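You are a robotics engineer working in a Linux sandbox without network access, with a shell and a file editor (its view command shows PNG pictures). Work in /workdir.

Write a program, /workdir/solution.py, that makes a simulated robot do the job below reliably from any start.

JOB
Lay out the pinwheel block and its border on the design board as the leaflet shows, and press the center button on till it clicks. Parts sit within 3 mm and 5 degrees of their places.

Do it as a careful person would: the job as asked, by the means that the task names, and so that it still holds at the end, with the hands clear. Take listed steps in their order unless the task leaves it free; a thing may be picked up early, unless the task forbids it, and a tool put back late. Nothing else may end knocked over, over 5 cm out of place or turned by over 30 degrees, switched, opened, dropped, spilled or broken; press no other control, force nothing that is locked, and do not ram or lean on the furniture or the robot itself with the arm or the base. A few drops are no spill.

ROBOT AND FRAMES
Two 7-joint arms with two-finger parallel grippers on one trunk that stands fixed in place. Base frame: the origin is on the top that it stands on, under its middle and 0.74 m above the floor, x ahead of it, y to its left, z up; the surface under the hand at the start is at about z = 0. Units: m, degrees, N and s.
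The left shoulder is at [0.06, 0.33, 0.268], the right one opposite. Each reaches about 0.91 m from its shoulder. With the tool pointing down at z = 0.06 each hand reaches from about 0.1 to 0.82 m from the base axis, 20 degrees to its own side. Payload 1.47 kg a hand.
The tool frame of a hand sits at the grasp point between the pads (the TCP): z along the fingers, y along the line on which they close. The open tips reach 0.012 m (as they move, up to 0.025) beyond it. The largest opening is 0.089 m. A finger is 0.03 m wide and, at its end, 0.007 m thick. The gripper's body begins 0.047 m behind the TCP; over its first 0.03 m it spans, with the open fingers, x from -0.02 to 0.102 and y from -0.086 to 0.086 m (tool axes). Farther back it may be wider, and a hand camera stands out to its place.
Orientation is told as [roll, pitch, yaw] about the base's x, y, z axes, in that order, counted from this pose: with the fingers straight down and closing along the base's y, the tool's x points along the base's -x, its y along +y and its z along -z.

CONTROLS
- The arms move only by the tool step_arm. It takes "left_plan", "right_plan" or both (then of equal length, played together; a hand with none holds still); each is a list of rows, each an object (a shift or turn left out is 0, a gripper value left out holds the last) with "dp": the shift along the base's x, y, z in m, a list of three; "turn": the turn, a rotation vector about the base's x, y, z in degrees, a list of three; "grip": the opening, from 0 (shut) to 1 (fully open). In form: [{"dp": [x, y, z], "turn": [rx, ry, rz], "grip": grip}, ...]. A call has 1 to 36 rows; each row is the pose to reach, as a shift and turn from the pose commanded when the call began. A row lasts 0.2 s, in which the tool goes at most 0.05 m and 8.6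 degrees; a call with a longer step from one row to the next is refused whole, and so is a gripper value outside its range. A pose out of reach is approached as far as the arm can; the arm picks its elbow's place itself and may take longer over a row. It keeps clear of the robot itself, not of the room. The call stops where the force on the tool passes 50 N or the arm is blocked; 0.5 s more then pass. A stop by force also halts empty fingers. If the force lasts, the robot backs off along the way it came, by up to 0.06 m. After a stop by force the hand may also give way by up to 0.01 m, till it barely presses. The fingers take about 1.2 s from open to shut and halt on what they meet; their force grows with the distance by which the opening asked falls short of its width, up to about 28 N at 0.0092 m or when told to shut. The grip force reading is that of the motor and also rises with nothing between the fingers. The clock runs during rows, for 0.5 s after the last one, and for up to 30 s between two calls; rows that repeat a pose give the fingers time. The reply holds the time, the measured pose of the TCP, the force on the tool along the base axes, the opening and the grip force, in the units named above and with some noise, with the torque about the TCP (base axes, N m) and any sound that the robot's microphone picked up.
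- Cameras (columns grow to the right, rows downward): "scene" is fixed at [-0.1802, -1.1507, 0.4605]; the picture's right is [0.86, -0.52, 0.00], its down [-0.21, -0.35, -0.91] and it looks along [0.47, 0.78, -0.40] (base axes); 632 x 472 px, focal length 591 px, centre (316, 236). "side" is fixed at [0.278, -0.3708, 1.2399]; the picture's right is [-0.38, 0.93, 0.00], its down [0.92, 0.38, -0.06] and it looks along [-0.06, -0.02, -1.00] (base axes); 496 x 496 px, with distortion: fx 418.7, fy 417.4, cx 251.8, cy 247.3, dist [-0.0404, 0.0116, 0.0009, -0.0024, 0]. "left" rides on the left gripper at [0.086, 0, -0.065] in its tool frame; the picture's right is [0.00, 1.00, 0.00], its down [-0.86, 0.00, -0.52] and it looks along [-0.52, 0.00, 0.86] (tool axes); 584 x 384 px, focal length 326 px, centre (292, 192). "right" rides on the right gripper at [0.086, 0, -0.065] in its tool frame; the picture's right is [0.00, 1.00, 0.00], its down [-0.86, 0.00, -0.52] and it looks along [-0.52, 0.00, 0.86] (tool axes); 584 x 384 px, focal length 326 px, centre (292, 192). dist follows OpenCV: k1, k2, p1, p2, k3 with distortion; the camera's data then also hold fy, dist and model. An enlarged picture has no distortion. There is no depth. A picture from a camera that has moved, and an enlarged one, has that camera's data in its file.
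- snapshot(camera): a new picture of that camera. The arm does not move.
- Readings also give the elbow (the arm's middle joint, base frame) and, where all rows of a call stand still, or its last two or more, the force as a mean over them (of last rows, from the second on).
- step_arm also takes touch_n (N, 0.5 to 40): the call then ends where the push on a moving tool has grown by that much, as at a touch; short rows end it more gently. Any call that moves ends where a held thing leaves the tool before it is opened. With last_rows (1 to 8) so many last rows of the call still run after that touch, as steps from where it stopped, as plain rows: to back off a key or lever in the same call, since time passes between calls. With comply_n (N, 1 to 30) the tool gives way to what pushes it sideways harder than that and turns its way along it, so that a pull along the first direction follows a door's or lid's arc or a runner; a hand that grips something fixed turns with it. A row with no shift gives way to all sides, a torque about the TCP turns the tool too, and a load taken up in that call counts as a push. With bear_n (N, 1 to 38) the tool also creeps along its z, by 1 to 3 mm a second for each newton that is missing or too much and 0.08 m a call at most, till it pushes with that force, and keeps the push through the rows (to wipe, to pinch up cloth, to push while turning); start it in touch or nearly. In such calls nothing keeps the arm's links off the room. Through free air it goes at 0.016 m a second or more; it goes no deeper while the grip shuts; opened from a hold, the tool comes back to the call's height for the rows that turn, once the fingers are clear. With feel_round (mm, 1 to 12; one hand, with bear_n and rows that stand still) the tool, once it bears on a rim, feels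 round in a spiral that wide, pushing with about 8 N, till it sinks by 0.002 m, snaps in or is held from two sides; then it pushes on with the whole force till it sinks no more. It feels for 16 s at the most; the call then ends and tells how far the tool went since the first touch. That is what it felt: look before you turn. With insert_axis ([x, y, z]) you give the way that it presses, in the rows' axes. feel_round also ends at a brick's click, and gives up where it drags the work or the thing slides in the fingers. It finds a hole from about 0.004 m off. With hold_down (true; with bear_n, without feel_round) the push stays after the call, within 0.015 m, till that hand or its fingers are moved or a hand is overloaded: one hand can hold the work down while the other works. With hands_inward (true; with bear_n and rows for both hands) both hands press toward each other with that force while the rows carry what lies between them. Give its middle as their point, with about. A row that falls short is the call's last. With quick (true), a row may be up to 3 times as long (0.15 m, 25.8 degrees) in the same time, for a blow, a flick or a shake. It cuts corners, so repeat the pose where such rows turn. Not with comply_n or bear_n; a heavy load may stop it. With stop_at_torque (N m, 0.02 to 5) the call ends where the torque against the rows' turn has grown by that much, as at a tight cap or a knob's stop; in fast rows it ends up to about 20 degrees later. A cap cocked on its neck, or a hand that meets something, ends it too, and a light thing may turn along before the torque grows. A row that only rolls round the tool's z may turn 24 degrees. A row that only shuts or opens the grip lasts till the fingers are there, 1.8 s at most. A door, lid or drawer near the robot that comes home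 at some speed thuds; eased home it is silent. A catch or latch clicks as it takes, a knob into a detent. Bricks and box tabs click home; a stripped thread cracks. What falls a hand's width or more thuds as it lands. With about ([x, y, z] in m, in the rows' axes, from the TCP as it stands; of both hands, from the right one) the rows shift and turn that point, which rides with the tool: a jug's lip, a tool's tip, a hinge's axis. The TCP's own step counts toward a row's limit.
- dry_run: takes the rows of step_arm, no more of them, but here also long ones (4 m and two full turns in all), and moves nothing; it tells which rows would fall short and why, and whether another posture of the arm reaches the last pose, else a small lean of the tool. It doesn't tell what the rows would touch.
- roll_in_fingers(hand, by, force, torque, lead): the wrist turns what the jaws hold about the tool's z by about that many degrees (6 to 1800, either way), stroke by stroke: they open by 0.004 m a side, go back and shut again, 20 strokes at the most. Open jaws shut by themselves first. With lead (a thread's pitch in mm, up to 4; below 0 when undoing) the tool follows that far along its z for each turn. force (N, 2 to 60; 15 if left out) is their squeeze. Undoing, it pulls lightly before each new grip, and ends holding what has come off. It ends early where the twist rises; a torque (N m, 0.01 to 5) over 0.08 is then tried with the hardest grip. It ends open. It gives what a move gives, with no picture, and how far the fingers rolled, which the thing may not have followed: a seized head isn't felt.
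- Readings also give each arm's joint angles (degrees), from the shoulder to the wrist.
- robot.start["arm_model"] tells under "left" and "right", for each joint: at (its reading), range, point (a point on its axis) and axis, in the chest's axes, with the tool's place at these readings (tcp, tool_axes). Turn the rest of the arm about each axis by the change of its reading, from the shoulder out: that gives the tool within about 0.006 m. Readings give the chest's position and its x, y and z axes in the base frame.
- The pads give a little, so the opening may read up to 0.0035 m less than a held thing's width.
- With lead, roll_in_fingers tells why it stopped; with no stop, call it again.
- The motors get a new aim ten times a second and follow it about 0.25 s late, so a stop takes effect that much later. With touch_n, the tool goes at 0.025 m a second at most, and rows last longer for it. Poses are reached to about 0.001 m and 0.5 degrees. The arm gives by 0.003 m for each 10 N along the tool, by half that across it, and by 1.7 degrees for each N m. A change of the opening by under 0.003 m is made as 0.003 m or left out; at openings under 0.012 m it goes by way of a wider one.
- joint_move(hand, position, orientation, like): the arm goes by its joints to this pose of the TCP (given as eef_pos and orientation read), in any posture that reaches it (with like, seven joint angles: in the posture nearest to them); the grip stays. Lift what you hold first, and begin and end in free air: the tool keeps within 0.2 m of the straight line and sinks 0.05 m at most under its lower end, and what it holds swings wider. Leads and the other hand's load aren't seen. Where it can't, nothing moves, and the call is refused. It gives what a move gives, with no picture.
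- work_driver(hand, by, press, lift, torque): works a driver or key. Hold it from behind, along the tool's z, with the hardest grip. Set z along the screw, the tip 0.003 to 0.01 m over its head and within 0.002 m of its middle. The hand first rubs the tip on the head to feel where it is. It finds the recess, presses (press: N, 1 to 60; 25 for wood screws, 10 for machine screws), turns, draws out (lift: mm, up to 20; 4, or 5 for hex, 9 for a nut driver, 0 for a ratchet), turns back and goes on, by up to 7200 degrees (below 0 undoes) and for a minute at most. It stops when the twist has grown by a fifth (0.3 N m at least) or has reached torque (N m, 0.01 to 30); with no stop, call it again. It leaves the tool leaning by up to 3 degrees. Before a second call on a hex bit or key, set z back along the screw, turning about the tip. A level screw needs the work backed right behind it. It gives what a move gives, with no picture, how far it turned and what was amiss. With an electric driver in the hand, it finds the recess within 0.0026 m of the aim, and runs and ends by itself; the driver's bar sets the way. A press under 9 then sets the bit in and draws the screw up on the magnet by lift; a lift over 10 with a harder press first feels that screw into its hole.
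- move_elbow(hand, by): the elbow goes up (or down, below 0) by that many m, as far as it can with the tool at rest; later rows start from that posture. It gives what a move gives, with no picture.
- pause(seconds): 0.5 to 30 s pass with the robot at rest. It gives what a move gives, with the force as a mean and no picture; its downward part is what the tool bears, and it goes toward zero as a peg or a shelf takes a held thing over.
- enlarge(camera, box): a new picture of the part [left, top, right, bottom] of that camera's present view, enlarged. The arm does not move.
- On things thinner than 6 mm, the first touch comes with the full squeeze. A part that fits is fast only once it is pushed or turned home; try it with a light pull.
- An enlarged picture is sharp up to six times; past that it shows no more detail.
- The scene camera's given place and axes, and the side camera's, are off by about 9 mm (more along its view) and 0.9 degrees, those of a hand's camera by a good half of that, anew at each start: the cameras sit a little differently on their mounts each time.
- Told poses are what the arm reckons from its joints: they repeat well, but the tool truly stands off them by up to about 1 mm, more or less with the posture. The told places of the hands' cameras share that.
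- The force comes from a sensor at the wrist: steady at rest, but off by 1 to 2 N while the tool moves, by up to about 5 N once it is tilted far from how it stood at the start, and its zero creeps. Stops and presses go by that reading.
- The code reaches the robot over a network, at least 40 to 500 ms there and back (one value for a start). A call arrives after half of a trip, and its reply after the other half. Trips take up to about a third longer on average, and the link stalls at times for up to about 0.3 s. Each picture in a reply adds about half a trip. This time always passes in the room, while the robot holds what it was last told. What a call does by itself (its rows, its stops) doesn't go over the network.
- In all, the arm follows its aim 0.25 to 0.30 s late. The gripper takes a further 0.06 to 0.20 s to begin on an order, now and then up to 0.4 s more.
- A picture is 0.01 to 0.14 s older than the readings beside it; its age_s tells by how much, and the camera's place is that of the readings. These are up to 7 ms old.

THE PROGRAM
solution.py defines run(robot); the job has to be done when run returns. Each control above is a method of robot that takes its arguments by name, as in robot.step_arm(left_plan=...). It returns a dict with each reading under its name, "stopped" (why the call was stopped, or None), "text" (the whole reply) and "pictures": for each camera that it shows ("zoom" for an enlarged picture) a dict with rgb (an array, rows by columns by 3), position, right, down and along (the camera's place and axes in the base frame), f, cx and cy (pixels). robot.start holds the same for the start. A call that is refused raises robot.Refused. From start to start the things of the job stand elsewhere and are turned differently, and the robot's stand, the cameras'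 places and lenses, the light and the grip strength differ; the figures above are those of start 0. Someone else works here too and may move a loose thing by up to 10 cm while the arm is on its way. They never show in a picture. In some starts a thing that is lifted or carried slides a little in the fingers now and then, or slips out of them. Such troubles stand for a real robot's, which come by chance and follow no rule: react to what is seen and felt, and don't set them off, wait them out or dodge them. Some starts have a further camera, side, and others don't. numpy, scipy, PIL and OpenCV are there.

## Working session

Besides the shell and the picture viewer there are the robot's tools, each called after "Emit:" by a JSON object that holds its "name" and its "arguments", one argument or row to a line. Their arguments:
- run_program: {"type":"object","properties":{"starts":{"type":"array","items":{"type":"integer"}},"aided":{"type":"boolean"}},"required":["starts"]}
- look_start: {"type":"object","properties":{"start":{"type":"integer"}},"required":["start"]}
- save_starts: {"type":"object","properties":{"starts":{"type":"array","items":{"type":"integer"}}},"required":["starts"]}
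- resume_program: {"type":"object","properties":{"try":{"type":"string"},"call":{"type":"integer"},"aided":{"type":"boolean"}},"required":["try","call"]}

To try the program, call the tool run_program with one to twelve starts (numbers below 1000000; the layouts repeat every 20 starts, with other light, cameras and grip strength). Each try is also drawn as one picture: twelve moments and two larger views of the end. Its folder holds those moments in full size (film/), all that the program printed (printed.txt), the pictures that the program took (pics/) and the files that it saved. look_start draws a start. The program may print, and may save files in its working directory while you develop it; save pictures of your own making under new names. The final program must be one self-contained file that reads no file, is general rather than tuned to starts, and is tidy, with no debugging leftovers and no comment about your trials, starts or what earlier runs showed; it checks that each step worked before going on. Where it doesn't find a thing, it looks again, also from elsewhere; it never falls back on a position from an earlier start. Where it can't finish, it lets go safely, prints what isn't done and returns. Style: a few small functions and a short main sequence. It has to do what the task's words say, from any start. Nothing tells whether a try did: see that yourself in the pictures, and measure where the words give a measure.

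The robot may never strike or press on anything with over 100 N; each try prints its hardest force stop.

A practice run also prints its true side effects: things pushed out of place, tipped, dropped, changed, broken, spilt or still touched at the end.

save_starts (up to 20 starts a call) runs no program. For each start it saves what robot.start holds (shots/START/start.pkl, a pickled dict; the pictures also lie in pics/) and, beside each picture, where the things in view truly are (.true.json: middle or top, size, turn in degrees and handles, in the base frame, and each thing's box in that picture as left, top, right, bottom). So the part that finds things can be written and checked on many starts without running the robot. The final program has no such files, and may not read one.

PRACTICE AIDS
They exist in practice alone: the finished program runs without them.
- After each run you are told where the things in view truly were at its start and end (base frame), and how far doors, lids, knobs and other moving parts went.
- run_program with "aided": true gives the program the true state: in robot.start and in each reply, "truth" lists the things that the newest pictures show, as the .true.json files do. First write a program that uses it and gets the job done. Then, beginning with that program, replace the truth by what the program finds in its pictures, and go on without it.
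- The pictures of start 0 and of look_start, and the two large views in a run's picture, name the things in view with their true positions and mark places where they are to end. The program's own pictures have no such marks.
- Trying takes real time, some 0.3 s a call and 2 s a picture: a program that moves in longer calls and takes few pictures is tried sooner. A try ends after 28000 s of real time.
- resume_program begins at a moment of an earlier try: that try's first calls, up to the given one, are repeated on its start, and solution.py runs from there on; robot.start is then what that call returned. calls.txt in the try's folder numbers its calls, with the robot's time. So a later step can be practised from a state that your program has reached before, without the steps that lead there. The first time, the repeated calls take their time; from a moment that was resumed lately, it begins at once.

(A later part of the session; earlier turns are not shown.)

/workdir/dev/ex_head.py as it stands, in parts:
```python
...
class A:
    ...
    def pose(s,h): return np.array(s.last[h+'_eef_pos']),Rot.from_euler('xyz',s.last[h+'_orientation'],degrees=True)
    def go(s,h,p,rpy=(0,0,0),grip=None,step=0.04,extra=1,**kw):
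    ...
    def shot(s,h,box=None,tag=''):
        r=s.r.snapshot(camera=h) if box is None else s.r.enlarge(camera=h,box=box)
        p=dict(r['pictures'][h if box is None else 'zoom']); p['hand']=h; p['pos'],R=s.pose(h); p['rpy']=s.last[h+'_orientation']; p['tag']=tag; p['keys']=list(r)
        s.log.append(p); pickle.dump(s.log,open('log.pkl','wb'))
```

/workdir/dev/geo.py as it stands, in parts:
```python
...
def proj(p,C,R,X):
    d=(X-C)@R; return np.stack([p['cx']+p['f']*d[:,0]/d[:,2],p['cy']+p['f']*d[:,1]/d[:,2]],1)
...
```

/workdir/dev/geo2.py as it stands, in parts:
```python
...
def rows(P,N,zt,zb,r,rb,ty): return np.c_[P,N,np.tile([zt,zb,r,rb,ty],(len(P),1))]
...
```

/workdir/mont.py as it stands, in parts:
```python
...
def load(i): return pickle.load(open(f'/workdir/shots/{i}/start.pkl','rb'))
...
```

View /tmp/a.png

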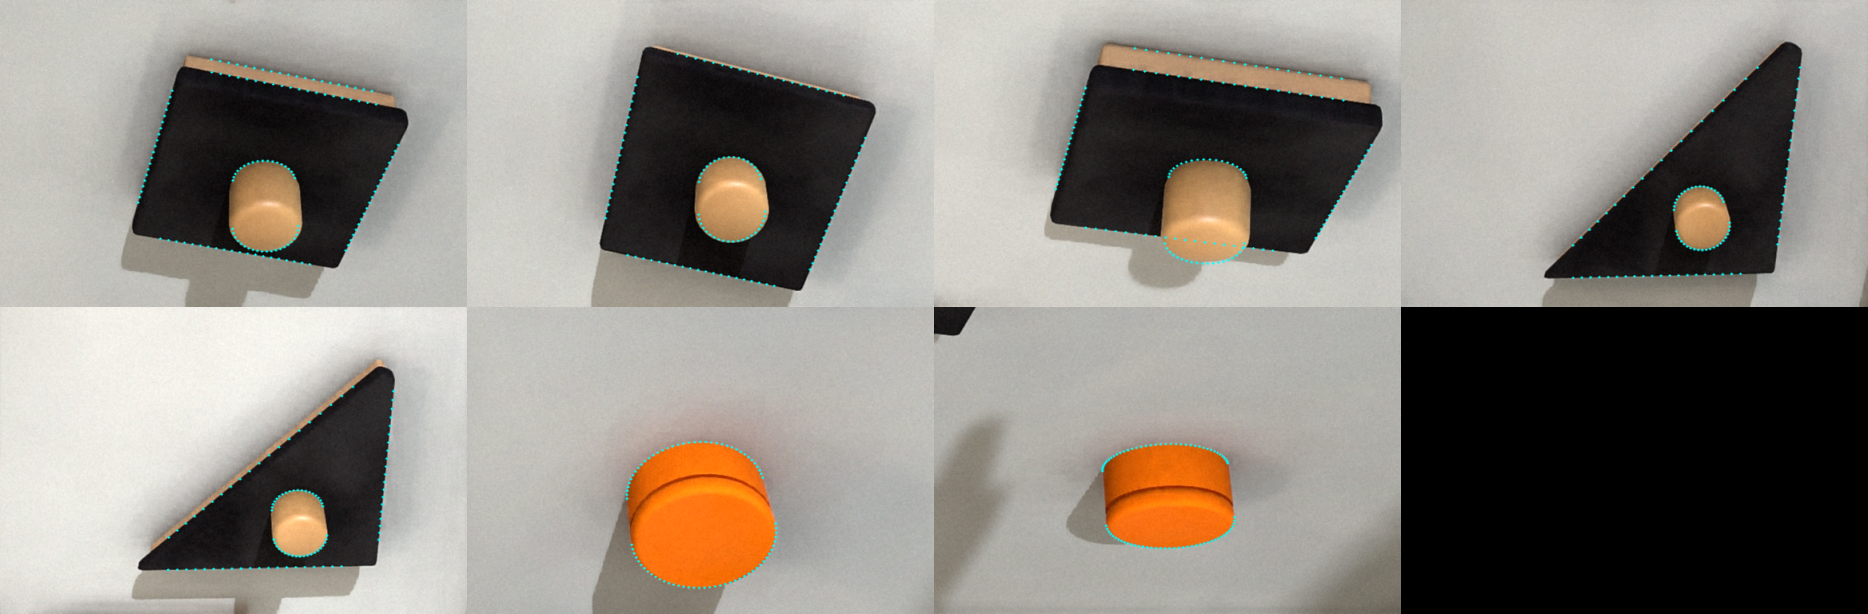

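```bash
cd /workdir; cat dev/ex_head.py > solution.py; cat >> solution.py <<'E'
def J(a,h): print('   J',a.last[h+'_joint angles'],a.last[h+'_elbow'],{k:v for k,v in a.last.items() if 'allow' in k})
def run(robot):
    a=A(robot); h='right'
    a.go('left',[0.40,0.30,0.25],(0,0,60)); J(a,'left')
    a.go('left',[0.40,0.33,0.25],(0,0,120)); J(a,'left')
    a.go(h,[0.40,-0.33,0.2],(0,0,40),grip=0.33); J(a,h)
    for ps in (40,90,135,180,225,270,320):
        a.go(h,[0.40,-0.33,0.15],(0,0,ps)); J(a,h)
        p0,_=a.pose(h)
        rs=np.arange(0.34,0.09,-0.01)
        t=robot.dry_run(right_plan=[{'dp':[0.06+r-p0[0],0,0.04-p0[2]]} for r in rs])['text']; print(ps,'in',t[:33],t[t.find('('):])
        rs=np.arange(0.6,0.9,0.01)
        t=robot.dry_run(right_plan=[{'dp':[0.06+r-p0[0],0,0.04-p0[2]]} for r in rs])['text']; print(ps,'out',t[:33],t[t.find('('):])
    a.go(h,[0.40,-0.33,0.15],(0,0,200))
    a.go(h,[0.30,-0.33,0.15],(0,0,180)); J(a,h)
    a.go(h,[0.24,-0.33,0.08],(0,0,180)); J(a,h)
    a.go(h,[0.20,-0.33,0.08],(0,0,180)); J(a,h)
    a.go(h,[0.40,-0.33,0.15],(0,0,180)); J(a,h)
    a.go(h,[0.35,0.10,0.10],(0,0,180)); J(a,h)
    a.go(h,[0.40,-0.33,0.15],(0,0,180)); J(a,h)
    a.go('left',[0.30,0.4,0.25],(0,0,180)); J(a,'left')
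    s=robot.start['pictures']['scene']
    h='left'
    az=np.degrees(np.arctan2(s['along'][1],s['along'][0]))
    P=s['position']+s['along']*0.8; P[2]=0.16; print(P,az)
    P=np.array([0.35,0.3,0.15])
    for ps,g in ((az+180,0.33),(az+270,0.33),(az+180,1)):
        a.go(h,P,(0,0,ps),grip=g,extra=4); J(a,h)
        d=P+[0,0,0.08]-s['position']; z=d@s['along']; u,v=s['cx']+s['f']*(d@s['right'])/z,s['cy']+s['f']*(d@s['down'])/z; w=0.17*s['f']/z
        r=robot.enlarge(camera='scene',box=[int(max(0,u-w)),int(max(0,v-w*.75)),int(u+w),int(v+w*.75)])
        p=dict(r['pictures']['zoom']); p['pos'],p['R']=a.pose(h); a.log.append(p)
    pickle.dump(a.log,open('log.pkl','wb'))
E
```

```text
(no output)
```

Emit:
{"name": "run_program", "arguments": {
  "starts": [13],
  "aided": true
}}

```text
start 13: the program ran to its end; ended at 63 s after 38 calls; force stops 0; side effects: none; picture: runs/005_start13/film.png
truly, at the start (base frame, m): design board middle [0.3, 0.02, 0.014], turned -87.0 degrees; red triangle patch middle [0.323, 0.233, 0.012], turned -93.0 degrees; red triangle patch middle [0.306, 0.263, 0.012], turned 90.0 degrees; red triangle patch middle [0.438, 0.232, 0.012], turned -87.0 degrees; red triangle patch middle [0.446, 0.263, 0.012], turned 90.0 degrees; black triangle patch middle [0.302, -0.197, 0.012], turned -88.0 degrees; black triangle patch middle [0.135, -0.203, 0.012], turned 179.0 degrees; black triangle patch middle [0.627, -0.308, 0.012], turned 154.0 degrees; black triangle patch middle [0.404, -0.23, 0.012], turned 94.0 degrees; orange border strip middle [0.323, 0.34, 0.012], turned -88.0 degrees; orange border strip middle [0.215, 0.458, 0.012], turned -52.0 degrees; orange border strip middle [0.214, -0.311, 0.012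], turned -105.0 degrees; orange border strip middle [0.247, -0.416, 0.012], turned -88.0 degrees; black corner square middle [0.39, 0.532, 0.012], turned 145.0 degrees; black corner square middle [0.632, 0.396, 0.012], turned 92.0 degrees; black corner square middle [0.507, -0.26, 0.012], turned 165.0 degrees
truly, at the end (base frame, m): design board middle [0.3, 0.02, 0.014], turned -87.0 degrees; red triangle patch middle [0.323, 0.233, 0.012], turned -93.0 degrees; red triangle patch middle [0.306, 0.263, 0.012], turned 90.0 degrees; red triangle patch middle [0.438, 0.232, 0.012], turned -87.0 degrees; red triangle patch middle [0.446, 0.263, 0.012], turned 90.0 degrees; black triangle patch middle [0.302, -0.197, 0.012], turned -88.0 degrees; black triangle patch middle [0.135, -0.203, 0.012], turned 179.0 degrees; black triangle patch middle [0.627, -0.308, 0.012], turned 154.0 degrees; black triangle patch middle [0.404, -0.23, 0.012], turned 94.0 degrees; orange border strip middle [0.323, 0.34, 0.012], turned -88.0 degrees; orange border strip middle [0.215, 0.458, 0.012], turned -52.0 degrees; orange border strip middle [0.214, -0.311, 0.012], turned -105.0 degrees; orange border strip middle [0.247, -0.416, 0.012], turned -88.0 degrees; black corner square middle [0.39, 0.532, 0.012], turned 145.0 degrees; black corner square middle [0.632, 0.396, 0.012], turned 92.0 degrees; black corner square middle [0.507, -0.26, 0.012], turned 165.0 degrees
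.24 -0.33  0.08] -> [0.2399, -0.3306, 0.081] [-0.2, 0.0, -179.8] F [0.1, 0.0, -0.1] w 0.0296 0.1 t 38.5 None
   J [42.7, -82.7, -61.4, 178.6, -61.2, 83.3, 41.3] [-0.1201, -0.5591, 0.33] {"right joints allow a turn about the tool's z of": [150.0, -230.0]}
go right [ 0.2  -0.33  0.08] -> [0.212, -0.33, 0.0816] [-0.1, -0.5, 179.6] F [0.2, -0.3, -0.2] w 0.0296 0.0 t 40.0 None
   J [47.6, -115.4, -69.6, 181.1, -68.7, 115.3, 49.4] [-0.087, -0.564, 0.1588] {"right joints allow a turn about the tool's z of": [120.0, -150.0]}
go right [ 0.4  -0.33  0.15] -> [0.3999, -0.3293, 0.1502] [0.0, -0.3, 180.0] F [0.1, 0.1, -0.4] w 0.0296 0.1 t 42.4 None
   J [88.5, -83.2, -67.7, 142.7, -67.8, 97.9, 54.0] [0.101, -0.6201, 0.322] {"right joints allow a turn about the tool's z of": [160.0, -230.0]}
go right [0.35 0.1  0.1 ] -> [0.3863, -0.2136, 0.1362] [0.6, 0.0, 179.9] F [0.0, 0.0, -0.1] w 0.0296 0.1 t 44.2 stopped in row 5 (right hand): the arm was blocked; the commanded pose is now the measured one
   J [106.5, -77.0, -71.1, 143.0, -67.4, 91.1, 71.9] [0.1882, -0.586, 0.3511] {"right joints allow a turn about the tool's z of": [140.0, -250.0]}
go right [ 0.4  -0.33  0.15] -> [0.3996, -0.3307, 0.1497] [-0.2, -0.1, -180.0] F [0.0, -0.2, -0.4] w 0.0296 0.0 t 46.0 None
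   J [88.1, -83.6, -67.7, 142.9, -68.0, 97.9, 53.7] [0.099, -0.6199, 0.3211] {"right joints allow a turn about the tool's z of": [160.0, -230.0]}
go left [0.3  0.4  0.25] -> [0.2997, 0.4002, 0.2505] [0.0, -0.2, -179.7] F [0.2, -0.3, 0.2] w 0.0888 0.0 t 48.7 None
   J [-41.5, -49.5, 19.0, 150.4, 14.6, 78.1, -31.7] [-0.072, 0.191, 0.4961] {"left joints allow a turn about the tool's z of": [240.0, -280.0]}
[0.38754 0.31942 0.16   ] -79.75638078510435
go left [0.35 0.3  0.15] -> [0.3502, 0.2998, 0.1496] [0.0, 0.2, 100.0] F [-0.1, 0.0, 0.1] w 0.0288 0.0 t 52.6 None
   J [-15.0, -32.0, 21.1, 158.1, 14.1, 52.9, -85.5] [-0.0449, 0.282, 0.5421] {"left joints allow a turn about the tool's z of": [150.0, -300.0]}
go left [0.35 0.3  0.15] -> [0.3503, 0.3005, 0.15] [-0.1, -0.1, -169.9] F [-0.2, 0.0, 0.0] w 0.0288 0.0 t 57.4 None
   J [-33.1, -37.6, 38.8, 157.0, 27.0, 57.1, -5.9] [-0.0438, 0.2231, 0.5251] {"left joints allow a turn about the tool's z of": [240.0, -210.0]}
go left [0.35 0.3  0.15] -> [0.3499, 0.2997, 0.1498] [-0.1, 0.0, 100.5] F [-0.2, 0.1, 0.3] w 0.0884 0.0 t 62.0 None
   J [-14.9, -32.1, 21.2, 158.1, 13.9, 53.0, -84.7] [-0.046, 0.2819, 0.542] {"left joints allow a turn about the tool's z of": [150.0, -300.0]}
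```

```bash
cd /workdir; cut -c1-140 runs/005_start13/printed.txt | grep -v '^go' | sed 's/joints allow a turn about the tool.s z of//; s/right hand would fall short//' | head -26; cat > /tmp/c.py <<'E'
import pickle,cv2,numpy as np,sys
sys.path.insert(0,'dev'); from geo import *
L=pickle.load(open('runs/005_start13/log.pkl','rb')); ims=[]
for k,p in enumerate(L):
    im=np.clip(p['rgb']*1.5,0,255).astype(np.uint8).copy(); C,R=cam(p,np.zeros(6)); T=p['R'].as_matrix()@np.diag([-1,1,-1])
    ax=T[:,0] if k==1 else T[:,1]
    for a in np.arange(-0.12,0.121,0.02):
        for z in np.arange(-0.02,0.21,0.02):
            u,v=proj(p,C,R,(p['pos']+a*ax+[0,0,z])[None])[0]; cv2.circle(im,(int(u),int(v)),1 if abs(a)+abs(z)>1e-6 else 3,(0,255,0) if abs(a)>1e-6 and abs(z)>1e-6 else (255,0,255),-1)
    ims.append(im)
cv2.imwrite('/tmp/a.png',np.hstack(ims)[...,::-1])
E
python3 /tmp/c.py
```

```text
   J [-12.0, -27.1, 14.7, 138.3, 7.0, 68.0, -121.3] [-0.024, 0.2991, 0.552] {"left ": [60.0, -360.0
   J [-26.6, -28.6, 22.8, 137.9, 11.4, 69.2, -70.5] [-0.0179, 0.2679, 0.5482] {"left ": [120.0, -31
   J [-43.4, -30.7, 39.5, 143.8, 21.5, 62.7, 121.6] [0.0001, -0.2269, 0.541] {"right ": [90.0, -320
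   J [-44.0, -25.9, 43.2, 149.1, 22.2, 52.7, 122.3] [0.017, -0.239, 0.5481] {"right ": [80.0, -320.
40 in : row  (row 16: the arm would meet the robot's body; short by 0.004 m and 0.0 degrees; no clear posture rea
40 out : row  (row 14: the arm is stretched; short by 0.006 m and 0.0 degrees; no clear posture reaches the last 
   J [-34.0, -22.7, 33.6, 149.5, 16.2, 50.5, 76.9] [0.016, -0.2652, 0.555] {"right ": [130.0, -270.
90 in : row  (row 17: the arm would meet the robot's body; short by 0.01 m and 0.0 degrees; no clear posture reac
90 out : row  (row 14: the arm is stretched; short by 0.005 m and 0.0 degrees; no clear posture reaches the last 
   J [-27.8, -21.0, 27.3, 149.3, 12.5, 50.4, 35.1] [0.0171, -0.2799, 0.5581] {"right ": [180.0, -27
135 in : row  (row 17: the arm would meet the robot's body; short by 0.01 m and 0.0 degrees; no clear posture rea
135 out : row  (row 14: the arm is stretched; short by 0.005 m and 0.0 degrees; no clear posture reaches the last
   J [-19.4, -20.4, 19.3, 150.0, 8.8, 49.5, -7.0] [0.0128, -0.295, 0.56] {"right ": [220.0, -180.0]
180 in : row  (row 17: the arm would meet the robot's body; short by 0.009 m and 0.0 degrees; no clear posture re
180 out : row  (row 14: the arm is stretched; short by 0.005 m and 0.0 degrees; no clear posture reaches the last
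   J [-11.8, -19.4, 11.7, 149.9, 5.2, 49.2, -49.1] [0.0139, -0.31, 0.5608] {"right ": [270.0, -180.
225 in : row  (row 18: joint 4 at its end (1 is at the shoulder); short by 0.01 m and 0.0 degrees; no clear postu
225 out : row  (row 14: the arm is stretched; short by 0.005 m and 0.0 degrees; no clear posture reaches the last
   J [-4.3, -19.2, 4.3, 150.0, 1.7, 48.8, -91.4] [0.013, -0.3221, 0.5621] {"right ": [310.0, -90.0]
270 in : row  (row 18: joint 4 at its end (1 is at the shoulder); short by 0.005 m and 0.0 degrees; no clear post
270 out : row  (row 14: the arm is stretched; short by 0.004 m and 0.0 degrees; no clear posture reaches the last
   J [1.7, -19.2, -1.5, 150.0, -0.9, 49.1, -139.2] [0.0129, -0.3329, 0.5618] {"right ": [360.0, -40
320 in : row  (row 19: joint 2, 4 at its end (1 is at the shoulder); short by 0.012 m and 0.0 degrees; no clear p
320 out : row  (row 14: the arm is stretched; short by 0.006 m and 0.0 degrees; no clear posture reaches the last
   J [-15.5, -46.1, 16.3, 166.7, 13.7, 58.6, -11.4] [-0.106, -0.2691, 0.508] {"right ": [190.0, -24
   J [42.7, -82.7, -61.4, 178.6, -61.2, 83.3, 41.3] [-0.1201, -0.5591, 0.33] {"right ": [150.0, -23
```

View /tmp/a.png

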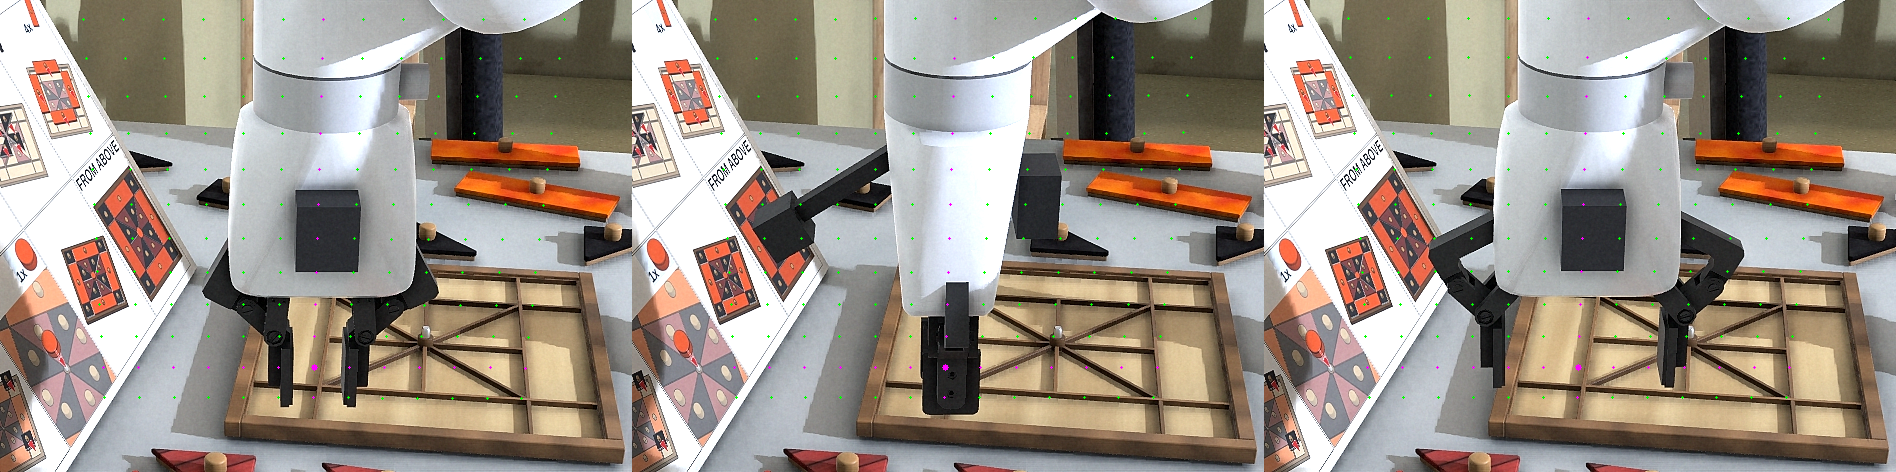

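```bash
cd /workdir; cat > dev/truth.py <<'E'
import json,glob,numpy as np
def truth(i):
    th={}
    for f in glob.glob(f'/workdir/shots/{i}/pics/*.true.json'):
        for t in json.load(open(f))['things']: th[(t['name'],tuple(t['centre']))]=t
    return list(th.values())
if __name__=='__main__':
  S={'L':np.array([.06,.33]),'R':np.array([.06,-.33])}
  for i in range(20):
    T=truth(i); b=[t for t in T if 'board' in t['name']][0]; c=np.array(b['centre'][:2]); a=np.radians(b['yaw']+90)
    R=np.array([[np.cos(a),-np.sin(a)],[np.sin(a),np.cos(a)]])
    P=[c+R@[u*.1015,v*.1015] for u in(-1,0,1) for v in(-1,0,1)]
    rr=lambda P,h: np.linalg.norm(np.array(P)-S[h],axis=-1)
    Q=[t['centre'][:2] for t in T if t is not b]
    bad=lambda P:[(np.round(p,2).tolist(),round(float(rr(p,'L')),3),round(float(rr(p,'R')),3)) for p in P if not(.22<rr(p,'L')<.71 or .22<rr(p,'R')<.71)]
    print(i,'pockets L %.2f-%.2f R %.2f-%.2f'%(rr(P,'L').min(),rr(P,'L').max(),rr(P,'R').min(),rr(P,'R').max()),'x %.2f-%.2f y %.2f-%.2f'%(min(q[0] for q in Q),max(q[0] for q in Q),min(q[1] for q in Q),max(q[1] for q in Q)),'badpock',bad(P),'badpart',bad(Q))
E
python3 dev/truth.py; ls runs/005_start13/film; python3 -c "
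import cv2,glob,numpy as np
f=sorted(glob.glob('runs/005_start13/film/*'))
cv2.imwrite('/tmp/a.png',np.hstack([cv2.imread(f[7]),cv2.imread(f[8]),cv2.resize(cv2.imread('shots/13/pics/000_side.png'),(cv2.imread(f[7]).shape[0],)*2)]))"
```

```text
0 pockets L 0.53-0.78 R 0.15-0.38 x 0.12-0.55 y -0.70-0.19 badpock [([0.21, -0.38], 0.726, 0.158)] badpart [([0.18, -0.51], 0.845, 0.211)]
1 pockets L 0.27-0.55 R 0.29-0.57 x 0.17-0.59 y -0.41-0.50 badpock [] badpart []
2 pockets L 0.29-0.58 R 0.29-0.58 x 0.11-0.64 y -0.41-0.52 badpock [] badpart [([0.11, 0.44], 0.116, 0.767)]
3 pockets L 0.35-0.63 R 0.24-0.52 x 0.06-0.54 y -0.51-0.42 badpock [] badpart [([0.16, -0.5], 0.832, 0.193)]
4 pockets L 0.31-0.60 R 0.32-0.60 x 0.17-0.47 y -0.39-0.50 badpock [] badpart [([0.26, -0.39], 0.746, 0.205)]
5 pockets L 0.54-0.79 R 0.17-0.40 x 0.11-0.65 y -0.71-0.19 badpock [([0.24, -0.39], 0.738, 0.186)] badpart [([0.11, -0.51], 0.843, 0.189)]
6 pockets L 0.58-0.85 R 0.14-0.36 x 0.01-0.60 y -0.74-0.19 badpock [([0.19, -0.44], 0.778, 0.171)] badpart [([0.01, -0.47], 0.798, 0.145)]
7 pockets L 0.28-0.55 R 0.23-0.52 x 0.06-0.58 y -0.46-0.48 badpock [] badpart [([0.26, 0.39], 0.211, 0.748), ([0.25, -0.38], 0.737, 0.198)]
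8 pockets L 0.19-0.47 R 0.30-0.58 x 0.15-0.55 y -0.35-0.56 badpock [] badpart [([0.19, 0.41], 0.15, 0.75)]
9 pockets L 0.52-0.80 R 0.15-0.40 x 0.12-0.56 y -0.69-0.21 badpock [] badpart [([0.12, -0.53], 0.865, 0.211)]
10 pockets L 0.30-0.59 R 0.31-0.60 x 0.11-0.47 y -0.41-0.52 badpock [] badpart []
11 pockets L 0.45-0.71 R 0.16-0.42 x 0.14-0.57 y -0.62-0.28 badpock [] badpart [([0.15, -0.45], 0.784, 0.151)]
12 pockets L 0.26-0.55 R 0.31-0.60 x 0.18-0.57 y -0.41-0.56 badpock [] badpart [([0.18, 0.5], 0.209, 0.841)]
13 pockets L 0.25-0.53 R 0.28-0.57 x 0.14-0.63 y -0.42-0.53 badpock [] badpart [([0.22, 0.46], 0.201, 0.803), ([0.25, -0.42], 0.769, 0.206)]
14 pockets L 0.28-0.57 R 0.30-0.59 x 0.22-0.65 y -0.41-0.51 badpock [] badpart [([0.25, -0.41], 0.764, 0.204)]
15 pockets L 0.28-0.56 R 0.28-0.56 x 0.23-0.57 y -0.41-0.50 badpock [] badpart []
16 pockets L 0.37-0.65 R 0.23-0.51 x 0.17-0.58 y -0.50-0.43 badpock [] badpart [([0.2, 0.43], 0.172, 0.769), ([0.18, -0.43], 0.767, 0.153)]
17 pockets L 0.30-0.57 R 0.21-0.50 x 0.07-0.61 y -0.46-0.42 badpock [] badpart [([0.21, 0.42], 0.174, 0.768), ([0.27, -0.37], 0.733, 0.214)]
18 pockets L 0.31-0.60 R 0.32-0.60 x 0.10-0.66 y -0.41-0.53 badpock [] badpart [([0.23, -0.41], 0.756, 0.183)]
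19 pockets L 0.22-0.51 R 0.33-0.62 x 0.10-0.59 y -0.36-0.53 badpock [] badpart [([0.17, 0.42], 0.14, 0.753), ([0.22, -0.36], 0.713, 0.167)]
00_0s.png
01_5s.png
02_12s.png
03_19s.png
04_25s.png
05_34s.png
06_34s.png
07_40s.png
08_46s.png
09_53s.png
10_58s.png
11_63s.png
```

View /tmp/a.png

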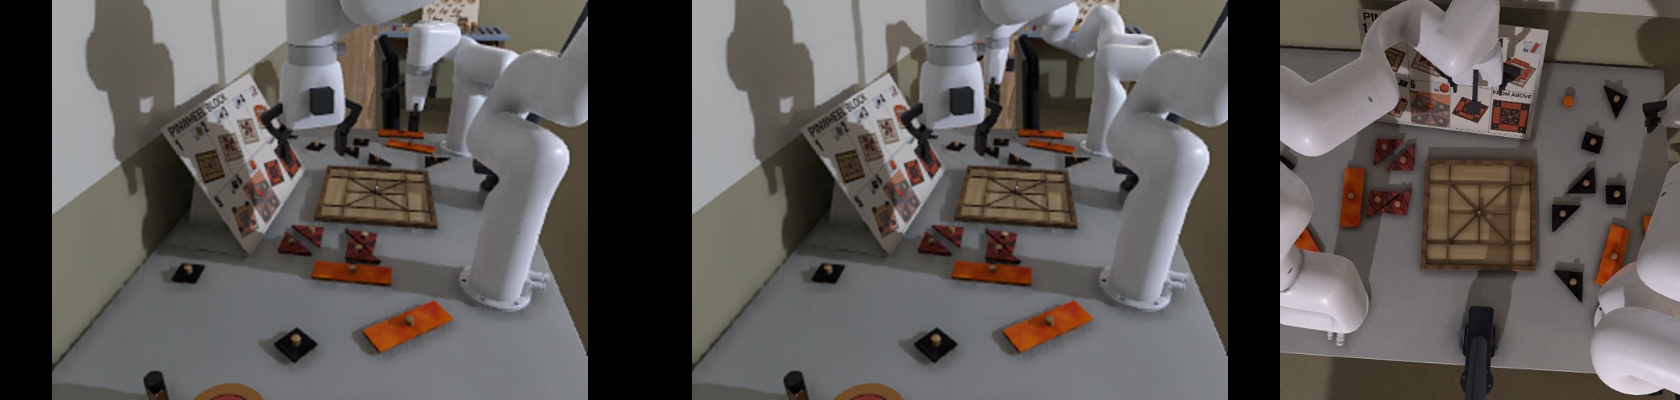

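```bash
cd /workdir; cat > /tmp/c.py <<'E'
import cv2,numpy as np,sys
sys.path.insert(0,'dev'); sys.path.insert(0,'.'); from geo import *; from mont import load
def grid(i,c,sc):
    p=load(i)['pictures'][c]; im=cv2.resize(np.clip(p['rgb']*1.5,0,255).astype(np.uint8),None,fx=sc,fy=sc,interpolation=cv2.INTER_CUBIC)
    for u in range(0,640,50):
        for v in range(0,500,50): cv2.circle(im,(int(u*sc),int(v*sc)),3 if u%100==0 and v%100==0 else 1,(0,255,0),-1)
    o=np.zeros((600,800,3),np.uint8); o[:im.shape[0],:im.shape[1]]=im[:600,:800]; return o
cv2.imwrite('/tmp/a.png',np.vstack([np.hstack([grid(11,'scene',1.25),grid(11,'side',1.2)]),np.hstack([grid(13,'scene',1.25),grid(13,'left',1.25)])])[...,::-1])
E
python3 /tmp/c.py
```

```text
(no output)
```

View /tmp/a.png

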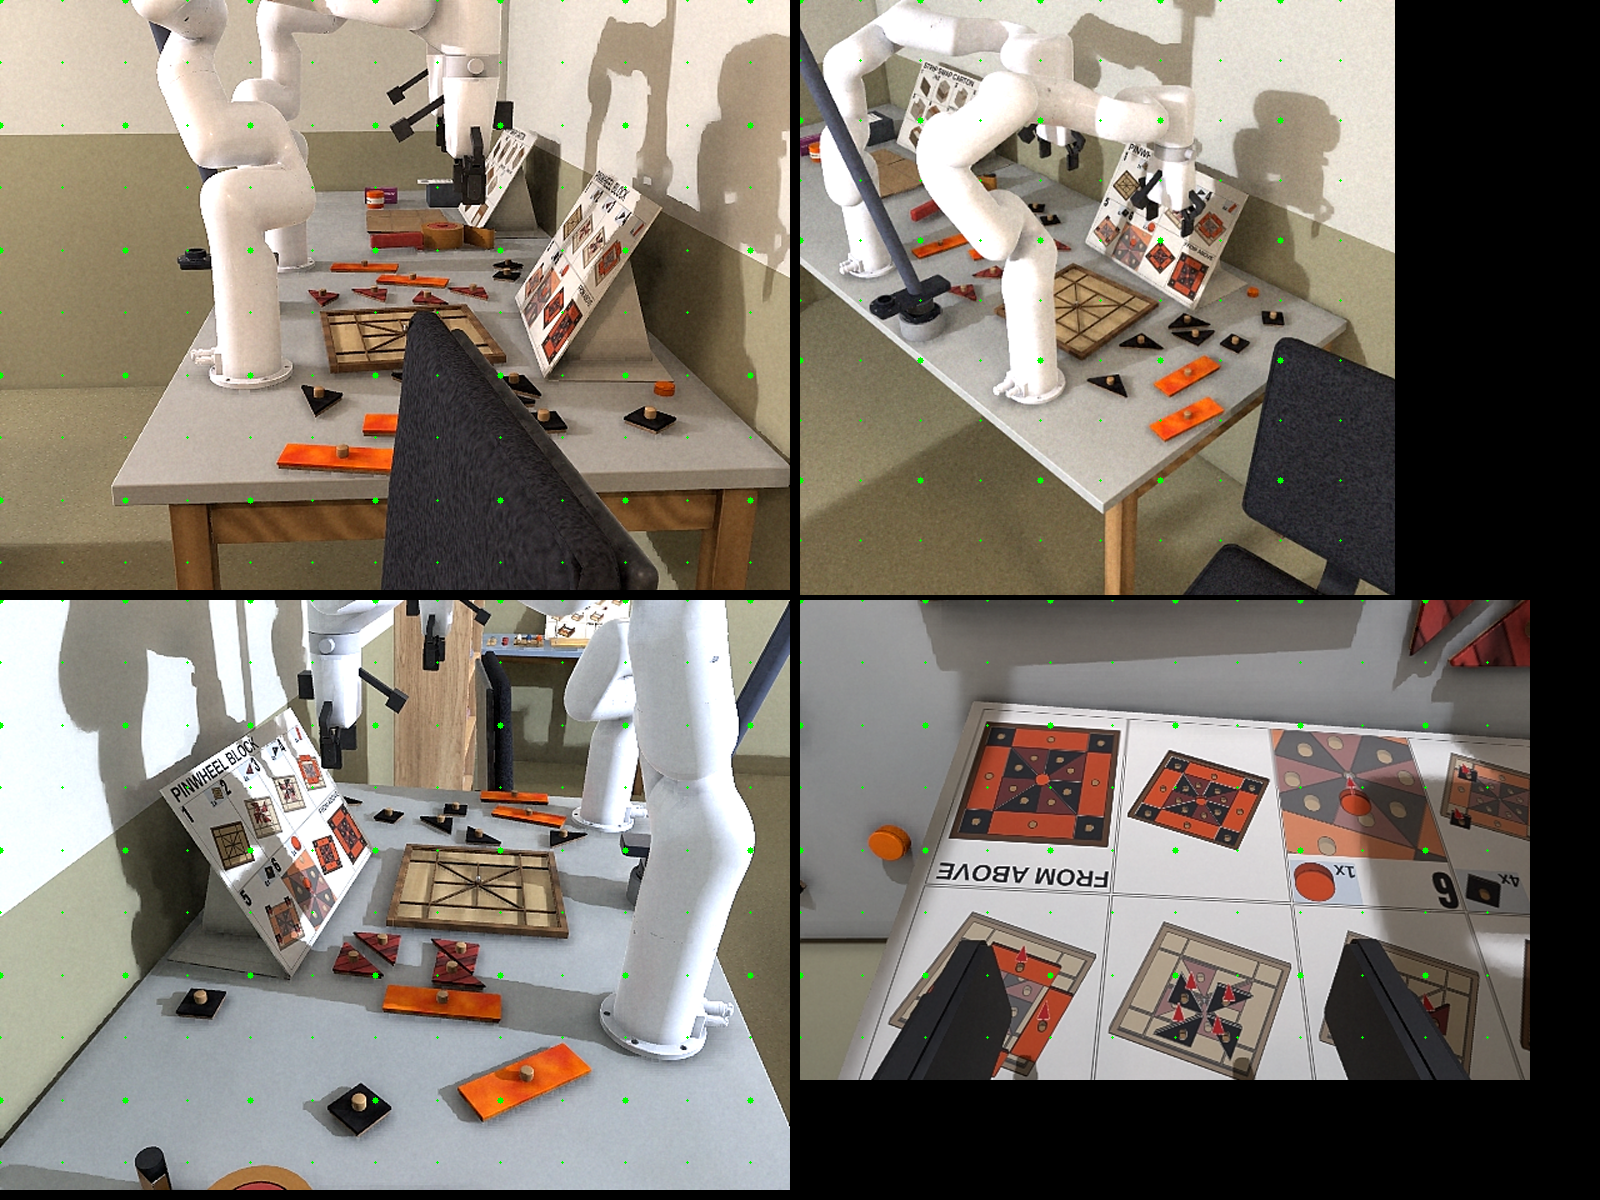

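```bash
cd /workdir; cat > /tmp/c.py <<'E'
import cv2,numpy as np,sys
sys.path.insert(0,'dev'); sys.path.insert(0,'.'); from geo import *; from mont import load
def ray(p,u,v):
    C,R=cam(p,np.zeros(6))
    if 'dist' in p: x=cv2.undistortPoints(np.array([[[u,v]]],float),np.array([[p['f'],0,p['cx']],[0,p['fy'],p['cy']],[0,0,1]]),np.array(p['dist'],float))[0,0]
    else: x=[(u-p['cx'])/p['f'],(v-p['cy'])/p['f']]
    d=R@[x[0],x[1],1]; return C,d/np.linalg.norm(d)
def tri(*rs):
    A=sum(np.eye(3)-np.outer(d,d) for c,d in rs); b=sum((np.eye(3)-np.outer(d,d))@c for c,d in rs); return np.linalg.solve(A,b).round(3)
def hit(r,z=0): return (r[0]+r[1]*(z-r[0][2])/r[1][2]).round(3)
P=load(11)['pictures']; S=lambda u,v: ray(P['scene'],u/1.25,v/1.25); D=lambda u,v: ray(P['side'],(u-800)/1.2,v/1.2)
print('chair',tri(S(425,312),D(1280,340)))
for n,a,b in (('BR',(545,378),(1197,311)),('TR',(662,205),(1250,197)),('TL',(600,171),(1125,143)),('BL',(515,297),(1087,245)),('table',(113,485),(1103,503)),('tape',(480,226),(990,176))): print(n,tri(S(*a),D(*b)))
print(hit(D(1347,320)),hit(S(745,420)), 'clamp',tri(S(178,262),D(872,305)),hit(D(922,335)), 'tapeends',hit(S(372,247)),hit(S(490,247)))
P=load(13)['pictures']; S=lambda u,v: ray(P['scene'],u/1.25,(v-600)/1.25); L=lambda u,v: ray(P['left'],(u-800)/1.25,(v-600)/1.25)
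print('13: BR',hit(L(974,702),0.003),'BL',hit(S(293,978)),'wall',hit(L(840,940)),'table end',hit(S(560,795)))
r=S(490,653); print([ (r[0]+r[1]*t).round(3) for t in (1.3,1.4,1.5,1.6,1.7)])
# all layouts: ortho of the start pictures
ims=[]
for i in range(20):
    P=load(i)['pictures']; xs,ys=np.meshgrid(np.arange(0.8,0.35,-0.0025),np.arange(0.45,-0.7,-0.0025),indexing='ij'); X=np.c_[xs.ravel(),ys.ravel(),0*xs.ravel()]
    C,R=cam(P['left'],np.zeros(6)); uv=proj(P['left'],C,R,X).reshape(*xs.shape,2).astype(np.float32)
    im=cv2.remap(P['left']['rgb'],uv[...,0],uv[...,1],1); im=np.clip(im*1.4,0,255).astype(np.uint8)
    for x in np.arange(0.4,0.8,0.1):
        for y in np.arange(-0.6,0.41,0.1): cv2.circle(im,(int((0.45-y)/0.0025+.5),int((0.8-x)/0.0025+.5)),2 if abs(y)<1e-6 else 1,(0,255,0),-1)
    cv2.putText(im,str(i),(2,15),0,0.5,(255,255,0)); ims.append(im)
cv2.imwrite('/tmp/a.png',np.vstack([np.hstack(ims[i:i+4]) for i in range(0,20,4)])[...,::-1])
E
python3 /tmp/c.py
```

```text
chair [ 0.297 -0.746  0.222]
BR [ 0.513 -0.386 -0.003]
TR [ 0.658 -0.401  0.258]
TL [0.711 0.059 0.236]
BL [ 0.551  0.043 -0.013]
table [-0.052 -0.651 -0.013]
tape [0.551 0.483 0.041]
[ 0.739 -0.658  0.   ] [ 0.74  -0.549  0.   ] clamp [-0.101  0.038  0.081] [-0.017 -0.017  0.   ] tapeends [0.275 0.421 0.   ] [0.561 0.405 0.   ]
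13: BR [ 0.509 -0.099  0.003] BL [0.535 0.304 0.   ] wall [ 0.745 -0.295  0.   ] table end [ 0.14  -0.493  0.   ]
[array([ 0.317, -0.278,  0.346]), array([ 0.321, -0.377,  0.33 ]), array([ 0.325, -0.475,  0.315]), array([ 0.329, -0.574,  0.299]), array([ 0.333, -0.673,  0.283])]
```

View /tmp/a.png

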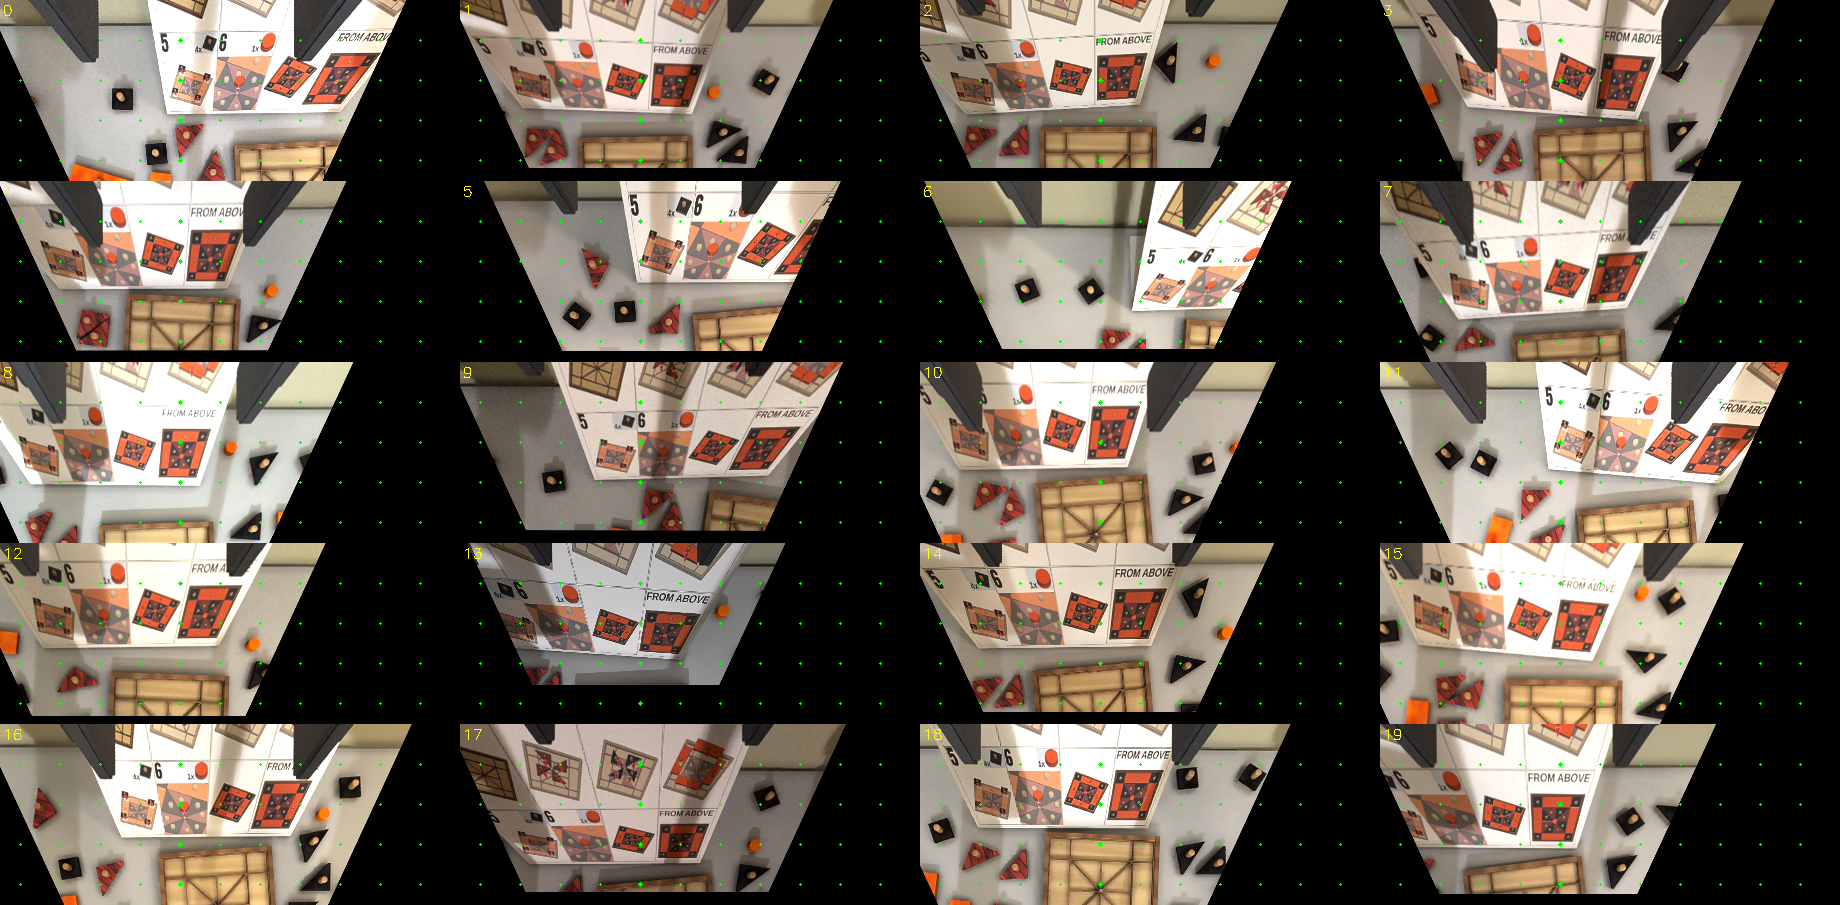

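```bash
cd /workdir; cat dev/ex_head.py > solution.py; cat >> solution.py <<'E'
SH={'left':np.array([.06,.33]),'right':np.array([.06,-.33])}
def polar(h,x,y,z,yaw):
    d=np.array([x,y])-SH[h]; ph=np.degrees(np.arctan2(d[1],d[0])); return np.array([np.hypot(*d),ph,z,(yaw-ph)%360])
def pgo(a,h,*qs,grip=None):
    p0,R0=a.pose(h); q0=polar(h,*p0,a.last[h+'_orientation'][2]); rows=[]
    j=a.last[h+'_joint angles'][6]; est=180-j if h=='right' else 180+j
    q0[3]+=360*round((est-q0[3])/360)
    for q in qs:
        q=polar(h,*q); d=q-q0
        n=int(max(1,np.ceil(max(np.linalg.norm([d[0],np.radians(d[1])*max(q[0],q0[0]),d[2]])/0.04,abs(d[1]+d[3])/8))))
        for i in range(1,n+1):
            r,ph,z,de=q0+d*i/n; rows.append((np.r_[SH[h]+r*np.array([np.cos(np.radians(ph)),np.sin(np.radians(ph))]),z],Rot.from_euler('z',ph+de,degrees=True)))
        q0=q
    rows.append(rows[-1])
    for k in range(0,len(rows),20):
        pl=[{'dp':(p-p0).tolist(),'turn':(R*R0.inv()).as_rotvec(degrees=True).tolist(),'grip':grip} for p,R in rows[k:k+20]]
        a.last=L=a.r.step_arm(**{h+'_plan':pl}); p0,R0=rows[k:k+20][-1]
    print(h,qs[-1],L[h+'_eef_pos'],L[h+'_orientation'],L[h+'_joint angles'],L['time_s'],L['stopped'])
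def run(robot):
    a=A(robot)
    for h in SH:
        p,_=a.pose(h); a.go(h,[p[0],p[1],0.38],grip=0.3)
    for h,s in (('right',-1),('left',1)):
        views=[(0.36,0.55,180),(0.38,0.42,90),(0.38,0.08,90),(0.34,0.12,180)]
        if h=='right':
            p,_=a.pose('left'); pgo(a,'left',(0.25,0.55,0.38,100),grip=0.3)
        for x,y,yaw in views:
            pgo(a,h,(x,s*y,0.38,s*yaw),grip=0.0); a.shot(h)
        if h=='right': pgo(a,h,(0.10,-0.62,0.42,100),grip=0.3)
    pgo(a,'left',(0.36,0.0,0.38,10),grip=0.0); a.shot('left')
E
cp solution.py dev/survey_ex.py; cat >> solution.py <<'E'
    for h,P in (('left',(0.35,0.05,0.12,150)),('right',(0.35,-0.05,0.12,150))):
        pgo(a,h,P,grip=0.3)
        cmd=np.zeros(3); p0,_=a.pose(h); cy=0; y0=a.last[h+'_orientation'][2]
        for dp,t,n in [([0,0,0],0,1),([0,0,0],0,3),([0,0,-.02],0,2),([.0005,0,0],0,1),([.0005,0,0],0,1),([.0005,0,0],0,1),([-.0005,0,0],0,1),([-.0005,0,0],0,1),([0,.0005,0],0,1),([0,.0005,0],0,1),([0,-.001,0],0,1),([0,0,0],.2,1),([0,0,0],.2,1),([0,0,0],-.4,1),([0,0,-.002],0,2),([0,0,-.002],0,2),([0,0,-.004],0,4),([0,0,-.008],0,8),([0,0,.008],0,2),([0,0,-.008],0,2)]:
            a.last=L=robot.step_arm(**{h+'_plan':[{'dp':[d*(i+1)/n for d in dp],'turn':[0,0,t*(i+1)/n]} for i in range(n)]}); cmd+=dp; cy+=t
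            print(dp,t,'err',((L[h+'_eef_pos']-p0-cmd)*1e3).round(1),L[h+'_orientation'][:2],round(L[h+'_orientation'][2]-y0-cy,1))
        pgo(a,h,(0.25,0.55 if h=='left' else -0.2,0.3,150),grip=0.3)
E
```

```text
(no output)
```

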